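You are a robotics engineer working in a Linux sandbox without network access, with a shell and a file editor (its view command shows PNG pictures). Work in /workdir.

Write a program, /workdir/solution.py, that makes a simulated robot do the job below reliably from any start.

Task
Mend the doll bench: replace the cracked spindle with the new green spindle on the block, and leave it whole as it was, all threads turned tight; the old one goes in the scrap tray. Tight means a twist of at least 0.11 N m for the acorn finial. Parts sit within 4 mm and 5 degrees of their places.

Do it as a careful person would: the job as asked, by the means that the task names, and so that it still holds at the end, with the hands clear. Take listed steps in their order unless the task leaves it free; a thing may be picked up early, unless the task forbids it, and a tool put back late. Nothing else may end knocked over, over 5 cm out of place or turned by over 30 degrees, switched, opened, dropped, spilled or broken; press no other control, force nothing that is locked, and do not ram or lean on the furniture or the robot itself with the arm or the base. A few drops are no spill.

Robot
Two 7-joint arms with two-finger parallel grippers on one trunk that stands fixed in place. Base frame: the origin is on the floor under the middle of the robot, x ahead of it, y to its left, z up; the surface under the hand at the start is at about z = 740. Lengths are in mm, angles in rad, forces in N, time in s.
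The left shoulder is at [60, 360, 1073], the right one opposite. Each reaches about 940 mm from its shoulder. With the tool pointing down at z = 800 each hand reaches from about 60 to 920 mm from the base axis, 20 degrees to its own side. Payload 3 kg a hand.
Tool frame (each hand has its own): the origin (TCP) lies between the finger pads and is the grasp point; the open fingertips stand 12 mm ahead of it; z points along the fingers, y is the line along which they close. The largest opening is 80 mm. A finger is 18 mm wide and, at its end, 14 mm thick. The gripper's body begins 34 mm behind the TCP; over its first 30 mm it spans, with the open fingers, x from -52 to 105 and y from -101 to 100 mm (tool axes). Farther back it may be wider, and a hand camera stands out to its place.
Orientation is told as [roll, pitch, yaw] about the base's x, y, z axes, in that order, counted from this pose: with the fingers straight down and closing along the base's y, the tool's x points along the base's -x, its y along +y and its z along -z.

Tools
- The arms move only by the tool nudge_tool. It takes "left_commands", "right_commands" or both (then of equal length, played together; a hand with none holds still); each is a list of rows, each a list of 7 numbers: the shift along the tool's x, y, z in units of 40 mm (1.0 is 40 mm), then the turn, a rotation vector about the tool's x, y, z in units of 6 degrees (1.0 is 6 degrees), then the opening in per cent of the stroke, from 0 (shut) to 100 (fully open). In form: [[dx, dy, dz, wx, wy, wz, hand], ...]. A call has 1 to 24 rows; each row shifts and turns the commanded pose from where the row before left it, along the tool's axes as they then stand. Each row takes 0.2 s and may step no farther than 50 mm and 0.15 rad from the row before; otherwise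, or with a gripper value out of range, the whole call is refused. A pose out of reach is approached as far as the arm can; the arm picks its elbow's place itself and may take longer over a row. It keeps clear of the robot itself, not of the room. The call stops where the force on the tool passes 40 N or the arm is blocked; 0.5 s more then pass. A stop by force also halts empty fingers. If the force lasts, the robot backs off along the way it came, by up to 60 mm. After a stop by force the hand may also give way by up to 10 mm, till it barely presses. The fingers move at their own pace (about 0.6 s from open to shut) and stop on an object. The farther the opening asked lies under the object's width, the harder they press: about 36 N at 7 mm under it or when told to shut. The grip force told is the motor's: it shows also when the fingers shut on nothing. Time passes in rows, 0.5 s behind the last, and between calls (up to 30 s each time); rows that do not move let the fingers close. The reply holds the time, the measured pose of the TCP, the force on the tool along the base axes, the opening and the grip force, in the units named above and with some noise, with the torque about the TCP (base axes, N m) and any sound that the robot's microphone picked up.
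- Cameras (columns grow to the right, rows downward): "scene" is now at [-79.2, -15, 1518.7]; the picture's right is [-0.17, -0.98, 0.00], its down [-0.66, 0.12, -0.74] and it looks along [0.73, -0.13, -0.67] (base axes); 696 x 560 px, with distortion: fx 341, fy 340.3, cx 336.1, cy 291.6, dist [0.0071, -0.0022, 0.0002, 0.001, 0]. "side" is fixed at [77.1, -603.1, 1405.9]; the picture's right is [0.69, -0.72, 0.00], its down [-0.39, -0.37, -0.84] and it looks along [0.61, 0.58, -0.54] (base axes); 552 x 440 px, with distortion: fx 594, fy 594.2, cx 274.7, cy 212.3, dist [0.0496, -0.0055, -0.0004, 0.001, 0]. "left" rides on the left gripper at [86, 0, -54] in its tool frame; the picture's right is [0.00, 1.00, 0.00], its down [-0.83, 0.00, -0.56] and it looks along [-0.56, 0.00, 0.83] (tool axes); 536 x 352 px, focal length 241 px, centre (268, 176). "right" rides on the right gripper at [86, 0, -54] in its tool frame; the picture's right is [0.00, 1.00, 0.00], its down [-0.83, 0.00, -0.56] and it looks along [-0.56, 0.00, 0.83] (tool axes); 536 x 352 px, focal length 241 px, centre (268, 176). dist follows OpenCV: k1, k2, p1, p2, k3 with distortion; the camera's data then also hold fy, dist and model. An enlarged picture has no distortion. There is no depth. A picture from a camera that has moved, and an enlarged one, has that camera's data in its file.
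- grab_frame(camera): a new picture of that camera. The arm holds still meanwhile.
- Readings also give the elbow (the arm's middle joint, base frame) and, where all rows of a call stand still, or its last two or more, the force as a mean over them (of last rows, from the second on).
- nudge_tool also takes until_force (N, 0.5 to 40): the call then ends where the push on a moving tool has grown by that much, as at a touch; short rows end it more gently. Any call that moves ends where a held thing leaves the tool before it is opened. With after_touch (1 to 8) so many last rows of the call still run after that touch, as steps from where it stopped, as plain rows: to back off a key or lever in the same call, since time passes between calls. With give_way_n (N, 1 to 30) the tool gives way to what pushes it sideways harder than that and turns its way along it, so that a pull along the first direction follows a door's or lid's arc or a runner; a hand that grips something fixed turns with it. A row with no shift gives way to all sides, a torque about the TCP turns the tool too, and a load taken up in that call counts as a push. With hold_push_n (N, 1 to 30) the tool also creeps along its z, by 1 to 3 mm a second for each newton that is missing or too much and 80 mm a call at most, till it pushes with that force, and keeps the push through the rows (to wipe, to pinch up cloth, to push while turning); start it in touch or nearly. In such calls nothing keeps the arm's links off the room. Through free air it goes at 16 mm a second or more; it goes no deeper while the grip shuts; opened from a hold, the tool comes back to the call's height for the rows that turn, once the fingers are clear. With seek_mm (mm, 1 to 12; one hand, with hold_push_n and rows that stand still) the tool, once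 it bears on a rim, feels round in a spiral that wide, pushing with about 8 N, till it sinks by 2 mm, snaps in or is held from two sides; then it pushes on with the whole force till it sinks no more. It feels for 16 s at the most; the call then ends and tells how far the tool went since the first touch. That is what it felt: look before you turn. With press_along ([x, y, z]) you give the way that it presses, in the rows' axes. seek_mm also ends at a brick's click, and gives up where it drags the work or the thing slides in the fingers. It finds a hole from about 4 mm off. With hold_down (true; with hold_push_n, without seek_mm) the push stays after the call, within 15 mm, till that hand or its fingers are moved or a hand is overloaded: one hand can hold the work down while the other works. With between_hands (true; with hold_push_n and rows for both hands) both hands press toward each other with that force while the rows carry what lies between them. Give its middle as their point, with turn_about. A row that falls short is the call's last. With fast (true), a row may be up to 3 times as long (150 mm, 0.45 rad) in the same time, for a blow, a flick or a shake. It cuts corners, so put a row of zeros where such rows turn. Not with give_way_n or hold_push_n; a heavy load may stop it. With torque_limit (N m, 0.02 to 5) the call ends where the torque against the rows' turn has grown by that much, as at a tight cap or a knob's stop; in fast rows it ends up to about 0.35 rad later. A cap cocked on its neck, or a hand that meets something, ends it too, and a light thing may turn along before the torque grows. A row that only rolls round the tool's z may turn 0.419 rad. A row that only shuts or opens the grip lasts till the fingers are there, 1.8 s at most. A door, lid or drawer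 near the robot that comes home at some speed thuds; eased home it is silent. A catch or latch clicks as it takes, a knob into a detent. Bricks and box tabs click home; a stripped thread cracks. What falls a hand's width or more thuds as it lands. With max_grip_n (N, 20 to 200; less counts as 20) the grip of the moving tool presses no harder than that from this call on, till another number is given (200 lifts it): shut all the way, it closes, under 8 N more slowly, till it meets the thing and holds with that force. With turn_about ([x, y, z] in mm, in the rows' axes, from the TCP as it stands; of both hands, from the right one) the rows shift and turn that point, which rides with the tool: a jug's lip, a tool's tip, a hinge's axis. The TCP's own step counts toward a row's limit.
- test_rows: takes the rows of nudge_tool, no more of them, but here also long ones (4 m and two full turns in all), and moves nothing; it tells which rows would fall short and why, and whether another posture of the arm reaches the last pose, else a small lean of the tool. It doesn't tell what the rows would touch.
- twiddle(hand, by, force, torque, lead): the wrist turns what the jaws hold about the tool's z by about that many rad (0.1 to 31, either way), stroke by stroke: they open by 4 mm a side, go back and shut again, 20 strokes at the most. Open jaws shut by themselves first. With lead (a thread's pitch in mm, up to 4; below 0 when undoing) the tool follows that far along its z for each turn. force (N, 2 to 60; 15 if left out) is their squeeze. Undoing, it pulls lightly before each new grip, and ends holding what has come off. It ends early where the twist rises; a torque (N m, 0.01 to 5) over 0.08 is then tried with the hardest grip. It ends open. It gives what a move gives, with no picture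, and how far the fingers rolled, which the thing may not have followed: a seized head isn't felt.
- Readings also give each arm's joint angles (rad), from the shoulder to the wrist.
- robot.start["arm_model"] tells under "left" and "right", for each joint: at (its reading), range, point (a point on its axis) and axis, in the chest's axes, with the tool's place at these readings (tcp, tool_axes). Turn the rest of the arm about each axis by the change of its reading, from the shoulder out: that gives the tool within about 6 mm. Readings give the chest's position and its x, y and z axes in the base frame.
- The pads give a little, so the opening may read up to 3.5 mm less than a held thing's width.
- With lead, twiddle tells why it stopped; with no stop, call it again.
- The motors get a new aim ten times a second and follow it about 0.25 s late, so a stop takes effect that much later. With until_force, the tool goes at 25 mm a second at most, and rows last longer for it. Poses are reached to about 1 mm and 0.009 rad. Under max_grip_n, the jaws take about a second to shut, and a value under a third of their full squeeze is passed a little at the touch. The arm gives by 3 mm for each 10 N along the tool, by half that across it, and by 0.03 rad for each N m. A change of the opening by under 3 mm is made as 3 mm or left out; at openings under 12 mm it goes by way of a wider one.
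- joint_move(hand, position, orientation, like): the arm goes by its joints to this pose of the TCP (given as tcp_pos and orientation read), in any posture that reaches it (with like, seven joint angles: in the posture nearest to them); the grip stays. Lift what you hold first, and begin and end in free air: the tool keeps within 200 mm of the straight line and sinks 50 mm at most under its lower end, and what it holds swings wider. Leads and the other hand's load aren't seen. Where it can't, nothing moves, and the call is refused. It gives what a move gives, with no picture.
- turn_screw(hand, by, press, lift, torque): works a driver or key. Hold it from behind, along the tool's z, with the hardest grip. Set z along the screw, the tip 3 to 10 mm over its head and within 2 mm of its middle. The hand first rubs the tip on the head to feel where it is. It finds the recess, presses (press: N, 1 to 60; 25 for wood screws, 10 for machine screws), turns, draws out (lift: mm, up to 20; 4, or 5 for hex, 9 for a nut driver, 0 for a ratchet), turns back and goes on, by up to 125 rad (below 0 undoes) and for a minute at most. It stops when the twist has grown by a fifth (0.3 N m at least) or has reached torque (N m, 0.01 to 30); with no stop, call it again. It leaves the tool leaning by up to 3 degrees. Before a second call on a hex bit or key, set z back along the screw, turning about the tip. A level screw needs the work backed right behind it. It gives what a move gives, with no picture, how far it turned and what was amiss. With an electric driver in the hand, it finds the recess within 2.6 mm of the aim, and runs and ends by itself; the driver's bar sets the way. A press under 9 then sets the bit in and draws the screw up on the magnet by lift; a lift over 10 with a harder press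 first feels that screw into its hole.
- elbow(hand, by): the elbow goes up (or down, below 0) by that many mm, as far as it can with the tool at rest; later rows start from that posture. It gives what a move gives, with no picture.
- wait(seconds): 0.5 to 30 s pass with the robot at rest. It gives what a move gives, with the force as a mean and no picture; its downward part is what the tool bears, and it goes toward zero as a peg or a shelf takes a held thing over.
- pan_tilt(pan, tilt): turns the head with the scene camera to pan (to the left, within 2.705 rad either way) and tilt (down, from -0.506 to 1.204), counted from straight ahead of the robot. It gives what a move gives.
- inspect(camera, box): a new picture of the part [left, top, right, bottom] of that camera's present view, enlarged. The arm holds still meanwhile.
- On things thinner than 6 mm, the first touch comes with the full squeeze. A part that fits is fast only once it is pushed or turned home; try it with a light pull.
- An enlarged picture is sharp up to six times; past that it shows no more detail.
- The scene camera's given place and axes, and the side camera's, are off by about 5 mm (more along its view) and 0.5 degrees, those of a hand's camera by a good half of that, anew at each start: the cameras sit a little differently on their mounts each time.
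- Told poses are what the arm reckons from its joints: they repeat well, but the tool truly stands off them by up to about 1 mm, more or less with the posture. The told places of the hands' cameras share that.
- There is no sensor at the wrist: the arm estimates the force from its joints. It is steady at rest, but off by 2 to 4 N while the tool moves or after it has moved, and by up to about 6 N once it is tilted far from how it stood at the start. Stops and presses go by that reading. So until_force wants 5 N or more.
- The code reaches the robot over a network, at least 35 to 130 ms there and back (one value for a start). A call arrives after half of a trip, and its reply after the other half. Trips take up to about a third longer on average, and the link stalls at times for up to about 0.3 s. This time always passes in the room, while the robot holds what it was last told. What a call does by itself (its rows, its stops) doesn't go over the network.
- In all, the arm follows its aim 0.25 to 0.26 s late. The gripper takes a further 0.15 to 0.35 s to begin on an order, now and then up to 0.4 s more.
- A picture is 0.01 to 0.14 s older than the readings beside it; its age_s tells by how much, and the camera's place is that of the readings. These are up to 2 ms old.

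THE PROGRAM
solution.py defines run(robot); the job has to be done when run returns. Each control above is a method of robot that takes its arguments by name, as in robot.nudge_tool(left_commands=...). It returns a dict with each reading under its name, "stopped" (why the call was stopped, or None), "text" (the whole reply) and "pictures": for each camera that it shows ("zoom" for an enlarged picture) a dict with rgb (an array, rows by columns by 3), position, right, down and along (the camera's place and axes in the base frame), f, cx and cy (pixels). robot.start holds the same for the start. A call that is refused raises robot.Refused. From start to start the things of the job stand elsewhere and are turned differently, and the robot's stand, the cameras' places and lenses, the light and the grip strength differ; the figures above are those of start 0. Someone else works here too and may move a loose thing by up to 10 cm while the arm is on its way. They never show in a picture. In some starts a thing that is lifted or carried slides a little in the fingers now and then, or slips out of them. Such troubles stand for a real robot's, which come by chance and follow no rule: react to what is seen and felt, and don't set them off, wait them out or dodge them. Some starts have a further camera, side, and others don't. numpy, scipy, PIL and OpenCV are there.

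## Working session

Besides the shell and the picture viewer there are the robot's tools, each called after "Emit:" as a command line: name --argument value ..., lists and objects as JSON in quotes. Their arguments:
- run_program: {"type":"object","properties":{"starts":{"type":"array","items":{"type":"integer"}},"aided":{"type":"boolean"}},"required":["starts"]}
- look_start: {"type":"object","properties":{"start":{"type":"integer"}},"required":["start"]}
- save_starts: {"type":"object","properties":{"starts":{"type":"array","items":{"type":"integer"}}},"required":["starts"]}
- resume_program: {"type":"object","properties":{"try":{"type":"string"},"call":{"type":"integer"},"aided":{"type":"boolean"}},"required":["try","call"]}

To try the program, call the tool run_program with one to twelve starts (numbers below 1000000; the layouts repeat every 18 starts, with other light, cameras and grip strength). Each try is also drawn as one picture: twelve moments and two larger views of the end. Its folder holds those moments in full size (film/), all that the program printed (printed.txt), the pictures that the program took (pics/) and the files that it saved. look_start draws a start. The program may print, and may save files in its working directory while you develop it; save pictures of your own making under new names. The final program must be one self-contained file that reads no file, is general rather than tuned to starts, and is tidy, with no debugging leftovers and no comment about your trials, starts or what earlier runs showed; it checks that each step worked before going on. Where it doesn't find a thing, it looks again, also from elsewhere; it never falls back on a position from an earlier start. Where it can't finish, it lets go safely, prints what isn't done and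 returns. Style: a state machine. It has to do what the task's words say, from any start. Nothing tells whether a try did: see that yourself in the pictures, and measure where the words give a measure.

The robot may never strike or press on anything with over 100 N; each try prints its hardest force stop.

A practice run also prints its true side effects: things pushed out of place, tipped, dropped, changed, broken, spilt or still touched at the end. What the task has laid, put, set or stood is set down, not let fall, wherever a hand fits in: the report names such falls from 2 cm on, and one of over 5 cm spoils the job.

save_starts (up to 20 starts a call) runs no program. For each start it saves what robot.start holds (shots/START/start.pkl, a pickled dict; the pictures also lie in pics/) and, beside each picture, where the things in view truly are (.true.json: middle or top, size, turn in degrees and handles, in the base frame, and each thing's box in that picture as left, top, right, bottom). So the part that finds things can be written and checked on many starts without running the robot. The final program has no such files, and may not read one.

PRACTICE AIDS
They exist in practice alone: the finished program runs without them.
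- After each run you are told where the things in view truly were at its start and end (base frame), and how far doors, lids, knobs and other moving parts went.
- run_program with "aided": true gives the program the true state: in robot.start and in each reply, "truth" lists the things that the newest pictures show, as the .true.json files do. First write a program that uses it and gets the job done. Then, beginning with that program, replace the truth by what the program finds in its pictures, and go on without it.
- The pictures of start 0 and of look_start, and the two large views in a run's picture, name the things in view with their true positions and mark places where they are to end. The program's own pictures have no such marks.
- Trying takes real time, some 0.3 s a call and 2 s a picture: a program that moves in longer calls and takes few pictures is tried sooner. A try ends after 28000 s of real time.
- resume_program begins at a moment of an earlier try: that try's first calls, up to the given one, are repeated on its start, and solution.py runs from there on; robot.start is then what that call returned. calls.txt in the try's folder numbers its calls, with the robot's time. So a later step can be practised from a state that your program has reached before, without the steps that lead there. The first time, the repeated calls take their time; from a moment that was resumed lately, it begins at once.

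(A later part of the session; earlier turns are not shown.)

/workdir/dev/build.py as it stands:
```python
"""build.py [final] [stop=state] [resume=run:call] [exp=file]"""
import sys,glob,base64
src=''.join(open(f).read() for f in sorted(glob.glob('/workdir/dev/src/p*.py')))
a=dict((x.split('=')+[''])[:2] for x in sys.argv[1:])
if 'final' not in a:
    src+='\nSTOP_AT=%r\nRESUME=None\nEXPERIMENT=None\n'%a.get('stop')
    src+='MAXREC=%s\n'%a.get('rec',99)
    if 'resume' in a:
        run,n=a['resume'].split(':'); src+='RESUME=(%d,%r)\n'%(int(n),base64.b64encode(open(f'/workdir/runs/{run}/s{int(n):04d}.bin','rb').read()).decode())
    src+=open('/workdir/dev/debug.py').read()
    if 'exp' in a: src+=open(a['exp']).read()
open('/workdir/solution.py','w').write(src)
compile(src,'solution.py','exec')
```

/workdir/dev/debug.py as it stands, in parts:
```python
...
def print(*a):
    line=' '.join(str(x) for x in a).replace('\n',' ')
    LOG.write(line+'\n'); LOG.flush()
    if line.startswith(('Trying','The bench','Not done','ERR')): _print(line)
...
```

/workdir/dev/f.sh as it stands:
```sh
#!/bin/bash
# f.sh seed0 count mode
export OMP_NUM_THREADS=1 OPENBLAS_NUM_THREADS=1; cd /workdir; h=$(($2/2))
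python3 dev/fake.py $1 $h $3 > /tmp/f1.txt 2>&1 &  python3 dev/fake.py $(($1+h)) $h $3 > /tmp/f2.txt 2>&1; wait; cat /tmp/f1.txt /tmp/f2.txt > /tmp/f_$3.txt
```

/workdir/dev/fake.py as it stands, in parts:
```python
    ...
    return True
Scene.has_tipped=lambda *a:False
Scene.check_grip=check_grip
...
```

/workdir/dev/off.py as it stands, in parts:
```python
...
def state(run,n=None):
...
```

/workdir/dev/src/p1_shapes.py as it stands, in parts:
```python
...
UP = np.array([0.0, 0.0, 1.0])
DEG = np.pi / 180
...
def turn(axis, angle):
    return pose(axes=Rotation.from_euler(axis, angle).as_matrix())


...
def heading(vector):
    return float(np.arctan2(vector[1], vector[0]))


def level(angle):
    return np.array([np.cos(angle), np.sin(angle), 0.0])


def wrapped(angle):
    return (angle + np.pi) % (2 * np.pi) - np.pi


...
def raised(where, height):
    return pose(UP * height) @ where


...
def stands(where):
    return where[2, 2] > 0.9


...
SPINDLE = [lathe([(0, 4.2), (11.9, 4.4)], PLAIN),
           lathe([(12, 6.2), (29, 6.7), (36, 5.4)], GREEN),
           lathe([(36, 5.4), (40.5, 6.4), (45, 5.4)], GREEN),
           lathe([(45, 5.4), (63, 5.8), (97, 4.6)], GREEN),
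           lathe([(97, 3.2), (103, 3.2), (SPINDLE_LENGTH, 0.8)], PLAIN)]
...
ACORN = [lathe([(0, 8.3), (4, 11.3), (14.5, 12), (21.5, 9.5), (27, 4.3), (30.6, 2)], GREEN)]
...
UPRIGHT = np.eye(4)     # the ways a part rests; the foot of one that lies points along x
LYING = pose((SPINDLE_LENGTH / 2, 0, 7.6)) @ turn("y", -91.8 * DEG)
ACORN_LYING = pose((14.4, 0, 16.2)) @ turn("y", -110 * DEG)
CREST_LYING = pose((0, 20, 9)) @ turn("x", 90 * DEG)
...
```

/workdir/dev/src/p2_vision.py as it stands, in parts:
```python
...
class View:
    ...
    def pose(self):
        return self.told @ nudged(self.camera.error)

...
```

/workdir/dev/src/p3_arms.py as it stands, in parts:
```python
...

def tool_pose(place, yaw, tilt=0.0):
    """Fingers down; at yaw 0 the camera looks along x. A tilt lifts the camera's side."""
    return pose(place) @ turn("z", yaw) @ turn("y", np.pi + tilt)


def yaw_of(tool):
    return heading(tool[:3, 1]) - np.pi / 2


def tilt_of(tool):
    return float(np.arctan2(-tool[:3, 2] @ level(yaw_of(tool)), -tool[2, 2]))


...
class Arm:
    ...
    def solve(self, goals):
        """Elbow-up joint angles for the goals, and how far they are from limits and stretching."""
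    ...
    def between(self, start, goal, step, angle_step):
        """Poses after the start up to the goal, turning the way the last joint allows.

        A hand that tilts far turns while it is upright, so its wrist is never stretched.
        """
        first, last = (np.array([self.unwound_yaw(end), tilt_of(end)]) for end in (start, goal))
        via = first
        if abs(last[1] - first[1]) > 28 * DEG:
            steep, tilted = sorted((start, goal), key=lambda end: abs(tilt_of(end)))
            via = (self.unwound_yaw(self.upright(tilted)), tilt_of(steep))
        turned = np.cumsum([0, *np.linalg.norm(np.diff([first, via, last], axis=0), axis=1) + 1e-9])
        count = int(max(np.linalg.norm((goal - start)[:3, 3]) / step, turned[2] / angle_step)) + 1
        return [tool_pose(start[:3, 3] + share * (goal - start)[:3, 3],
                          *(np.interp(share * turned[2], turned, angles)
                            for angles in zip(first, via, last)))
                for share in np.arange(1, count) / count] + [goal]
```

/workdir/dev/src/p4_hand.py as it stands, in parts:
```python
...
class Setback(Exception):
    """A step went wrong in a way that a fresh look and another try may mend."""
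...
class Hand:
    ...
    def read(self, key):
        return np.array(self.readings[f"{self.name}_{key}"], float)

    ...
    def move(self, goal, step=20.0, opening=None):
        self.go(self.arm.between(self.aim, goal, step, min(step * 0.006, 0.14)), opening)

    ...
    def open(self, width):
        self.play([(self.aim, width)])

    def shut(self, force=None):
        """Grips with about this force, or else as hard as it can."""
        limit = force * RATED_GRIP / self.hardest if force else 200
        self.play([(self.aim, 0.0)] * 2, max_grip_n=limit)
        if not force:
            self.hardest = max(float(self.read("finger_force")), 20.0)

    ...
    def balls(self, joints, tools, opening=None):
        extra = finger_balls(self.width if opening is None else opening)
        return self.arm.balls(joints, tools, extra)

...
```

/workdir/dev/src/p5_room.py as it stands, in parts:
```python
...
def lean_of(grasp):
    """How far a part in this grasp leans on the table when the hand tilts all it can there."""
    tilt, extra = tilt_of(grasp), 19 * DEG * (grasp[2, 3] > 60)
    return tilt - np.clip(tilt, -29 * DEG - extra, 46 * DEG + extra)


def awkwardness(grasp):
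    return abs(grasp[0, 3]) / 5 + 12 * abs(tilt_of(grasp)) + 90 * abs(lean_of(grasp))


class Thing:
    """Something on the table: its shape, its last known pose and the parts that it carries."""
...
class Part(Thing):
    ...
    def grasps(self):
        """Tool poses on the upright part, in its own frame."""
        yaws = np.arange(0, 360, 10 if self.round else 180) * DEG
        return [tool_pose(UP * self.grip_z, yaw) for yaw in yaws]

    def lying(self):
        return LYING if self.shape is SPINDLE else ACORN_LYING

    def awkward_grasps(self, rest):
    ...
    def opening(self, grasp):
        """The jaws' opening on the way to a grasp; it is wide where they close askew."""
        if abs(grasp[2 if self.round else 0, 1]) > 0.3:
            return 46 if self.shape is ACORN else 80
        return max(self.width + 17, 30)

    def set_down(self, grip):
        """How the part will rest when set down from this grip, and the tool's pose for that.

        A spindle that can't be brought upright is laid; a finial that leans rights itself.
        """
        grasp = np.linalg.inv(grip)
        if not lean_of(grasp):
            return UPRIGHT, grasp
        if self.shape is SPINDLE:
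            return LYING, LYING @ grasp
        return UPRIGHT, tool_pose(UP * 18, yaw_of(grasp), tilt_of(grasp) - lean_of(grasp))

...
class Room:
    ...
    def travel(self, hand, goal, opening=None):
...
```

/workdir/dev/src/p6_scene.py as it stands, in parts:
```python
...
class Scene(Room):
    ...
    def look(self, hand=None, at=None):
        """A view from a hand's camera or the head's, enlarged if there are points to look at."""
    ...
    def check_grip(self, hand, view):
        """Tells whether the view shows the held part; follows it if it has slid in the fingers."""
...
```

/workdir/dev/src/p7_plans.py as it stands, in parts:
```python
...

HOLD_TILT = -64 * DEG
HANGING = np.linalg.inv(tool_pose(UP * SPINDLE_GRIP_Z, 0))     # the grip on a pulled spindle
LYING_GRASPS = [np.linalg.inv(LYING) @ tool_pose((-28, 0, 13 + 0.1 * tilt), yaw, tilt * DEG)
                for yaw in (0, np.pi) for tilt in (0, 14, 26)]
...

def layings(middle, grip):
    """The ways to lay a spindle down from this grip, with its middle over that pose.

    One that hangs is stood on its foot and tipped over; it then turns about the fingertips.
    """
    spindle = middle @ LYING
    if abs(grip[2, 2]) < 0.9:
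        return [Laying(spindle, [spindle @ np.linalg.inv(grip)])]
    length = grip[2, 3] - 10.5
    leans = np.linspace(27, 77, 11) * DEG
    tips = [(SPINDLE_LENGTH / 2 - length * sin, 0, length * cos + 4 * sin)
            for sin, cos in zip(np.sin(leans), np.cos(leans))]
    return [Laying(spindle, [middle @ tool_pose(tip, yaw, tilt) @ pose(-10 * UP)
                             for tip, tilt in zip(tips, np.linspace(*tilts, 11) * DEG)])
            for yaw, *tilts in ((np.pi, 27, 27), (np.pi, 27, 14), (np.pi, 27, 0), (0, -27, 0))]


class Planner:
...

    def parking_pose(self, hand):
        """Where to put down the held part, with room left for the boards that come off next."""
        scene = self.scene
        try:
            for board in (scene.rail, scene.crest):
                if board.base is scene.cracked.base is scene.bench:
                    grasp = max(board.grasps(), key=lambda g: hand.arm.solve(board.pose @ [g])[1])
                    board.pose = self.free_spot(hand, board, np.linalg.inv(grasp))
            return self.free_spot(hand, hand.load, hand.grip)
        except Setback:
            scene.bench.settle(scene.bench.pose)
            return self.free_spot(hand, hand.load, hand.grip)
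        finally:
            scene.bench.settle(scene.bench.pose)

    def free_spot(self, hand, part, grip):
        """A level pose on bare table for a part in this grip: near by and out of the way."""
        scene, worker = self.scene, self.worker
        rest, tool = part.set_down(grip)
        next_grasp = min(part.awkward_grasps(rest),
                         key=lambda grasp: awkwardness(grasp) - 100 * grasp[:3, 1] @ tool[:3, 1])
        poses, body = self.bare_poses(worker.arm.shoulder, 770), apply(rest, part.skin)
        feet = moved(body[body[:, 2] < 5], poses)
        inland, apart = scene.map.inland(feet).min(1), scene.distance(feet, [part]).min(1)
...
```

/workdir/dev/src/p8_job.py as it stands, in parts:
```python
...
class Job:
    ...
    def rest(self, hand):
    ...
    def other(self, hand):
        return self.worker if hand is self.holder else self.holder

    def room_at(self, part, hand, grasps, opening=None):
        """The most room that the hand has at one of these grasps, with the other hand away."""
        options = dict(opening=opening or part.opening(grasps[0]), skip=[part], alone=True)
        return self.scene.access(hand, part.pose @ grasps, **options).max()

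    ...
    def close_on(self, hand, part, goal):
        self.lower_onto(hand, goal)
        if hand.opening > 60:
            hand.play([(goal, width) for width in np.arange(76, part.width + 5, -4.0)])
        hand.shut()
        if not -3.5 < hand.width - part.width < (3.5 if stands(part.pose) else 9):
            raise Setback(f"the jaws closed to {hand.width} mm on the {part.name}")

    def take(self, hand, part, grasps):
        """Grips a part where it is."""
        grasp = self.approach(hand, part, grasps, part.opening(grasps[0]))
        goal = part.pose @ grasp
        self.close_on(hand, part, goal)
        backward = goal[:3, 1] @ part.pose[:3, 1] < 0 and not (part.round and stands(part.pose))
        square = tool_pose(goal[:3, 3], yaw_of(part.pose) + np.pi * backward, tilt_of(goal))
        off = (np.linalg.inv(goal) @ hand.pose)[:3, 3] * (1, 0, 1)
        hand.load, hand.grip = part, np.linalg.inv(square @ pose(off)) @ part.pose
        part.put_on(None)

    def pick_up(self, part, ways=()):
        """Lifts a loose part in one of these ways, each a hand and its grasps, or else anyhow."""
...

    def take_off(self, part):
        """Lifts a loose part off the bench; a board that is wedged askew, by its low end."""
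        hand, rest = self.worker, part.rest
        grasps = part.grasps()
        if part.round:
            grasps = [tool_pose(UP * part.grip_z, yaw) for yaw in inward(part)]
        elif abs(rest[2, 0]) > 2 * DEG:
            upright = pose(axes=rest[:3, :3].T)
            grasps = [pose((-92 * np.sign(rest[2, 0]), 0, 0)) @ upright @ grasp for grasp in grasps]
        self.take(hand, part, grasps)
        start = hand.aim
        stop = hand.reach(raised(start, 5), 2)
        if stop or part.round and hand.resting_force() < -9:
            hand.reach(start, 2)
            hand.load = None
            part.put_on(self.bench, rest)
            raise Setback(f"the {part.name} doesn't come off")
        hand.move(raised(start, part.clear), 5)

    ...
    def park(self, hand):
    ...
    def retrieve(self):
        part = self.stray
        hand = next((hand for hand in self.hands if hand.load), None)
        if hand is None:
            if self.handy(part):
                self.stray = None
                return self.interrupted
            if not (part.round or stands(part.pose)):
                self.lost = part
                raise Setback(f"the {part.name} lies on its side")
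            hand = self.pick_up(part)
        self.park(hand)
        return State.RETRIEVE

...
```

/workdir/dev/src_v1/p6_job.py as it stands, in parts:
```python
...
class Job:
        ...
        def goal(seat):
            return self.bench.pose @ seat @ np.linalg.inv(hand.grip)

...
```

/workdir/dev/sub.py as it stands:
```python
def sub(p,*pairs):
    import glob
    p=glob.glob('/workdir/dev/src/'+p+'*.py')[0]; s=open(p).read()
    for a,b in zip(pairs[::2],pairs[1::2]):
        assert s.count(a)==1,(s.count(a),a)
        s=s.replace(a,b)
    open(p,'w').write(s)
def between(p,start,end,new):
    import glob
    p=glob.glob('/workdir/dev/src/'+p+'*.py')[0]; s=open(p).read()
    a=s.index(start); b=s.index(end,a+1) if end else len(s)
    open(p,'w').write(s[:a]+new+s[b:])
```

```bash
cd /workdir && python3 - <<'EOF'
exec(open('dev/sub.py').read())
between('p7','    def parking_pose(','    def free_spot(','''    def parking_pose(self, hand):
        """Where to put down the held part, with room left for the boards that come off next."""
        scene = self.scene
        things = scene.things
        try:
            for board in (scene.rail, scene.crest):
                if board.base is scene.cracked.base is scene.bench:
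                    grasp = max(board.grasps(), key=lambda g: hand.arm.solve(board.pose @ [g])[1])
                    kept_free = Thing(board.name, board.shape)
                    kept_free.pose = self.free_spot(hand, board, np.linalg.inv(grasp))
                    scene.things = scene.things + [kept_free]
            return self.free_spot(hand, hand.load, hand.grip)
        except Setback:
            scene.things = things
            return self.free_spot(hand, hand.load, hand.grip)
        finally:
            scene.things = things

''')
s=open('dev/fake.py').read()
s=s.replace("Scene.has_tipped=lambda *a:False","Scene.check_rest=lambda *a:None")
open('dev/fake.py','w').write(s)
EOF
python3 dev/build.py final; dev/f.sh 0 18 none; cut -c1-200 /tmp/f_none.txt | awk 'NF>6||$3!="OK"{print} {n++} END{print n}'; dev/f.sh 100 36 slip; cut -c1-260 /tmp/f_slip.txt | grep -E "FAIL|BAD"; wc -l /tmp/f_slip.txt
```

```text
18
102 L12 FAIL 14s rows2551 home90/87 SLIP crest board BUILD [ 533. -497.  749.] lies ; !! the right hand was stopped: slipped. ; !! the crest board lies on its side.x20 ; Not done: fit the new spindle, the rail, the crest board and the finials; check the part l
126 L0 FAIL 15s rows2478 home61/143 SLIP crest board BUILD [ 672. -375.  749.] lies ; !! the right hand was stopped: slipped. ; !! the crest board lies on its side.x20 ; Not done: fit the new spindle, the rail, the crest board and the finials; check the part l
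132 L6 FAIL 11s rows2298 home125/142 SLIP crest board TAKE_APART [ 602. -383.  749.] lies ; !! the right hand was stopped: slipped. ; !! the crest board lies on its side.x20 ; Not done: take off the finials, the crest board and the rail; pull out the cracked s
36 /tmp/f_slip.txt
```

```bash
cd /workdir && python3 - <<'EOF'
exec(open('dev/sub.py').read())
between('p3','        turned = np.cumsum(',None,'''        turned = np.cumsum([0, *np.linalg.norm(np.diff([first, via, last], axis=0), axis=1) + 1e-9])
        cants = cant_of(start), cant_of(goal)
        count = int(max(np.linalg.norm((goal - start)[:3, 3]) / step,
                        (turned[2] + np.ptp(cants)) / angle_step)) + 1
        return [tool_pose(start[:3, 3] + share * (goal - start)[:3, 3],
                          *(np.interp(share * turned[2], turned, angles)
                            for angles in zip(first, via, last)), np.interp(share, (0, 1), cants))
                for share in np.arange(1, count) / count] + [goal]
''')
sub('p3','''def tool_pose(place, yaw, tilt=0.0):
    """Fingers down; at yaw 0 the camera looks along x. A tilt lifts the camera's side."""
    return pose(place) @ turn("z", yaw) @ turn("y", np.pi + tilt)
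''','''def tool_pose(place, yaw, tilt=0.0, cant=0.0):
    """Fingers down; at yaw 0 the camera looks along x. A tilt lifts it, a cant its left side."""
    return pose(place, Rotation.from_euler("ZXY", (yaw, cant, np.pi + tilt)).as_matrix())
''',
'''    return float(np.arctan2(-tool[:3, 2] @ level(yaw_of(tool)), -tool[2, 2]))
''','''    return float(np.arctan2(tool[2, 0], -tool[2, 2]))


def cant_of(tool):
    return float(np.arctan2(tool[2, 1], np.linalg.norm(tool[:2, 1])))
''')
sub('p5','''    def lying(self):
        return LYING if self.shape is SPINDLE else ACORN_LYING
''','''    def lying(self):
        return LYING if self.shape is SPINDLE else ACORN_LYING if self.round else CREST_LYING
''',
'''        if abs(grasp[2 if self.round else 0, 1]) > 0.3:
''','''        if abs(grasp[2, 1]) > 0.3 or not self.round and abs(grasp[0, 1]) > 0.3:
''',
'''        A spindle that can't be brought upright is laid; a finial that leans rights itself.
        """
        grasp = np.linalg.inv(grip)
        if not lean_of(grasp):
            return UPRIGHT, grasp
        if self.shape is SPINDLE:
            return LYING, LYING @ grasp
''','''        One that can't be brought upright is laid, but a finial that leans rights itself.
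        """
        grasp = np.linalg.inv(grip)
        if not lean_of(grasp) and not sideways(grip):
            return UPRIGHT, grasp
        if self.shape is not ACORN:
            return self.lying(), self.lying() @ grasp
''',
'''def awkwardness(grasp):
''','''def sideways(grip):
    """Tells whether the jaws hold a part by its foot and its top."""
    return abs(grip[1, 2]) > 0.7


def awkwardness(grasp):
''')
sub('p7','''def layings(middle, grip):
''','''def flat_grasp(hand):
    """This hand's grasp on the crest board as it lies, with the arch toward the other hand."""
    grasp = turn("z", np.pi * (hand.side < 0)) @ tool_pose((-20, 0, 14), 0)
    return np.linalg.inv(CREST_LYING) @ grasp


def layings(middle, grip):
''',
'''HOLD_TILT = -64 * DEG
''','''HOLD_TILT = -64 * DEG
MEETING = (520, 0, 1050)        # where the hands pass a part from one to the other
''')
sub('p8','''        if not -3.5 < hand.width - part.width < (3.5 if stands(part.pose) else 9):
''','''        extra = 3.5 if stands(part.pose) else 9 if part.round else 25
        if not -3.5 < hand.width - part.width < extra:
''',
'''        backward = goal[:3, 1] @ part.pose[:3, 1] < 0 and not (part.round and stands(part.pose))
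        square = tool_pose(goal[:3, 3], yaw_of(part.pose) + np.pi * backward, tilt_of(goal))
''','''        yaw = yaw_of(part.pose) if part.round else heading(part.pose[:3, 0])
        backward = np.cos(yaw_of(goal) - yaw) < 0 and not (part.round and stands(part.pose))
        square = tool_pose(goal[:3, 3], yaw + np.pi * backward, tilt_of(goal))
''',
'''    def take_off(self, part):
''','''    def pick_up_flat(self, board):
        """Lifts a board that lies on its side; returns the hand that holds it."""
        hand = max(self.hands, key=lambda each: self.room_at(board, each, [flat_grasp(each)]))
        self.rest(self.other(hand))
        self.take(hand, board, [flat_grasp(hand)])
        hand.move(raised(hand.aim, 30), 6)
        return hand

    def pass_over(self, giver):
        """Has the other hand take a board that is held on its side by its top; returns that hand."""
        scene, taker, board = self.scene, self.other(giver), giver.load
        scene.travel(giver, tool_pose(MEETING, 0))
        scene.check_grip(giver, scene.look(giver))
        giver.move(tool_pose(MEETING, 0, 0, -giver.side * 45 * DEG), 15)
        where, back = giver.aim @ giver.grip, pose(-80 * UP)
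        grasp = turn("z", np.pi * (where[0, 0] < 0)) @ tool_pose((46, 0, board.grip_z), 0)
        scene.travel(taker, where @ grasp @ back, 50)
        taker.move(where @ grasp, 10)
        taker.shut()
        if abs(taker.width - board.width) > 3.5:
            raise Setback(f"the {taker.name} hand missed the {board.name}")
        giver.load, taker.load, taker.grip = None, board, np.linalg.inv(grasp)
        giver.open(60)
        giver.move(giver.aim @ back, 10)
        self.rest(giver)
        taker.move(tool_pose(MEETING, 0), 15)
        return taker

    def take_off(self, part):
''',
'''            if not (part.round or stands(part.pose)):
                self.lost = part
                raise Setback(f"the {part.name} lies on its side")
            hand = self.pick_up(part)
        self.park(hand)
''','''            flat = not (part.round or stands(part.pose))
            hand = self.pick_up_flat(part) if flat else self.pick_up(part)
        self.park(self.pass_over(hand) if sideways(hand.grip) else hand)
''')
EOF
cat > /tmp/t.py <<'EOF'
exec(open('/workdir/dev/off.py').read())
rng=np.random.default_rng(0)
for _ in range(200):
    y,t,c=rng.uniform(-3,3),rng.uniform(-2.5,2.5),rng.uniform(-1,1); P=tool_pose((1,2,3),y,t,c)
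    assert abs(wrapped(yaw_of(P)-y))+abs(tilt_of(P)-t)+abs(cant_of(P)-c)<1e-6
    assert np.allclose(tool_pose((1,2,3),y,t),pose((1,2,3))@turn('z',y)@turn('y',np.pi+t))
job=state('064_start2068',291)
for M in ((520,0,1050),(600,0,1050),(450,0,1050)):
  B=[]
  for h,dx in zip(job.hands,(66,0)):
    P=np.array([tool_pose(np.add(M,(dx,0,0)),0,0,-h.side*a*DEG) for a in (0,22,45)]); q,s=h.arm.solve(P); print(M,h.name,q.round(2).tolist(),s); m,r=h.balls(q,P,50); B.append((m[-1],r))
  print((np.linalg.norm(B[0][0][:,None]-B[1][0],axis=2)-B[0][1][:,None]-B[1][1]).min())
EOF
python3 /tmp/t.py; ls dev/*.py | tr '\n' ' '; cat dev/x_*.py 2>/dev/null | head -40
```

```text
(520, 0, 1050) left [[0.6, 0.29, 0.0, 1.74, 0.0, 1.11, 0.6], [0.53, 0.2, 0.0, 1.93, 0.44, 0.86, 0.27], [0.48, 0.18, 0.0, 2.03, 1.03, 0.82, -0.21]] [1.14 0.71 0.67]
(520, 0, 1050) right [[0.66, 0.13, 0.0, 1.96, -0.0, 1.05, 0.66], [0.6, 0.04, 0.0, 2.15, 0.45, 0.79, 0.31], [0.55, 0.02, 0.0, 2.23, 1.08, 0.75, -0.23]] [1.07 0.64 0.6 ]
5.522720568516483
(600, 0, 1050) left [[0.54, 0.51, 0.0, 1.4, 0.0, 1.23, 0.54], [0.47, 0.41, 0.0, 1.62, 0.42, 0.98, 0.25], [0.41, 0.38, 0.0, 1.74, 0.96, 0.92, -0.16]] [0.8  0.83 0.77]
(600, 0, 1050) right [[0.59, 0.32, 0.0, 1.69, -0.0, 1.13, 0.59], [0.52, 0.23, 0.0, 1.88, 0.44, 0.88, 0.27], [0.46, 0.21, 0.0, 1.98, 1.02, 0.84, -0.21]] [1.09 0.73 0.69]
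5.522720568516483
(450, 0, 1050) left [[0.67, 0.12, 0.0, 1.98, 0.0, 1.05, 0.67], [0.61, 0.03, 0.0, 2.16, 0.45, 0.78, 0.31], [0.55, 0.01, 0.0, 2.25, 1.09, 0.75, -0.23]] [1.06 0.63 0.6 ]
(450, 0, 1050) right [[0.75, -0.03, 0.0, 2.16, -0.0, 1.01, 0.75], [0.69, -0.12, 0.0, 2.34, 0.45, 0.72, 0.37], [0.64, -0.15, 0.0, 2.43, 1.14, 0.67, -0.22]] [0.88 0.57 0.52]
5.522720568516483
dev/build.py dev/creep.py dev/debug.py dev/drop.py dev/e1.py dev/e10.py dev/e11.py dev/e2.py dev/e3.py dev/e4.py dev/e5.py dev/e6.py dev/e7.py dev/e8.py dev/e9.py dev/fake.py dev/fv.py dev/lib0.py dev/mont.py dev/off.py dev/parktest.py dev/raw.py dev/rect.py dev/show.py dev/sub.py dev/t1.py dev/t10.py dev/t11.py dev/t12.py dev/t13.py dev/t2.py dev/t3.py dev/t4.py dev/t5.py dev/t6.py dev/t7.py dev/t8.py dev/t9.py dev/vt.py dev/x1.py dev/x2.py dev/x3.py dev/x4.py dev/x5.py dev/x6.py dev/x7.py 
```

```bash
cd /workdir && wc -l dev/src/*.py && awk 'length>100' dev/src/*.py && cat dev/f.sh
```

```text
   174 dev/src/p1_shapes.py
   341 dev/src/p2_vision.py
   129 dev/src/p3_arms.py
   149 dev/src/p4_hand.py
   225 dev/src/p5_room.py
   217 dev/src/p6_scene.py
   288 dev/src/p7_plans.py
   808 dev/src/p8_job.py
  2331 total
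        """Has the other hand take a board that is held on its side by its top; returns that hand."""
#!/bin/bash
# f.sh seed0 count mode
export OMP_NUM_THREADS=1 OPENBLAS_NUM_THREADS=1; cd /workdir; h=$(($2/2))
python3 dev/fake.py $1 $h $3 > /tmp/f1.txt 2>&1 &  python3 dev/fake.py $(($1+h)) $h $3 > /tmp/f2.txt 2>&1; wait; cat /tmp/f1.txt /tmp/f2.txt > /tmp/f_$3.txt
```

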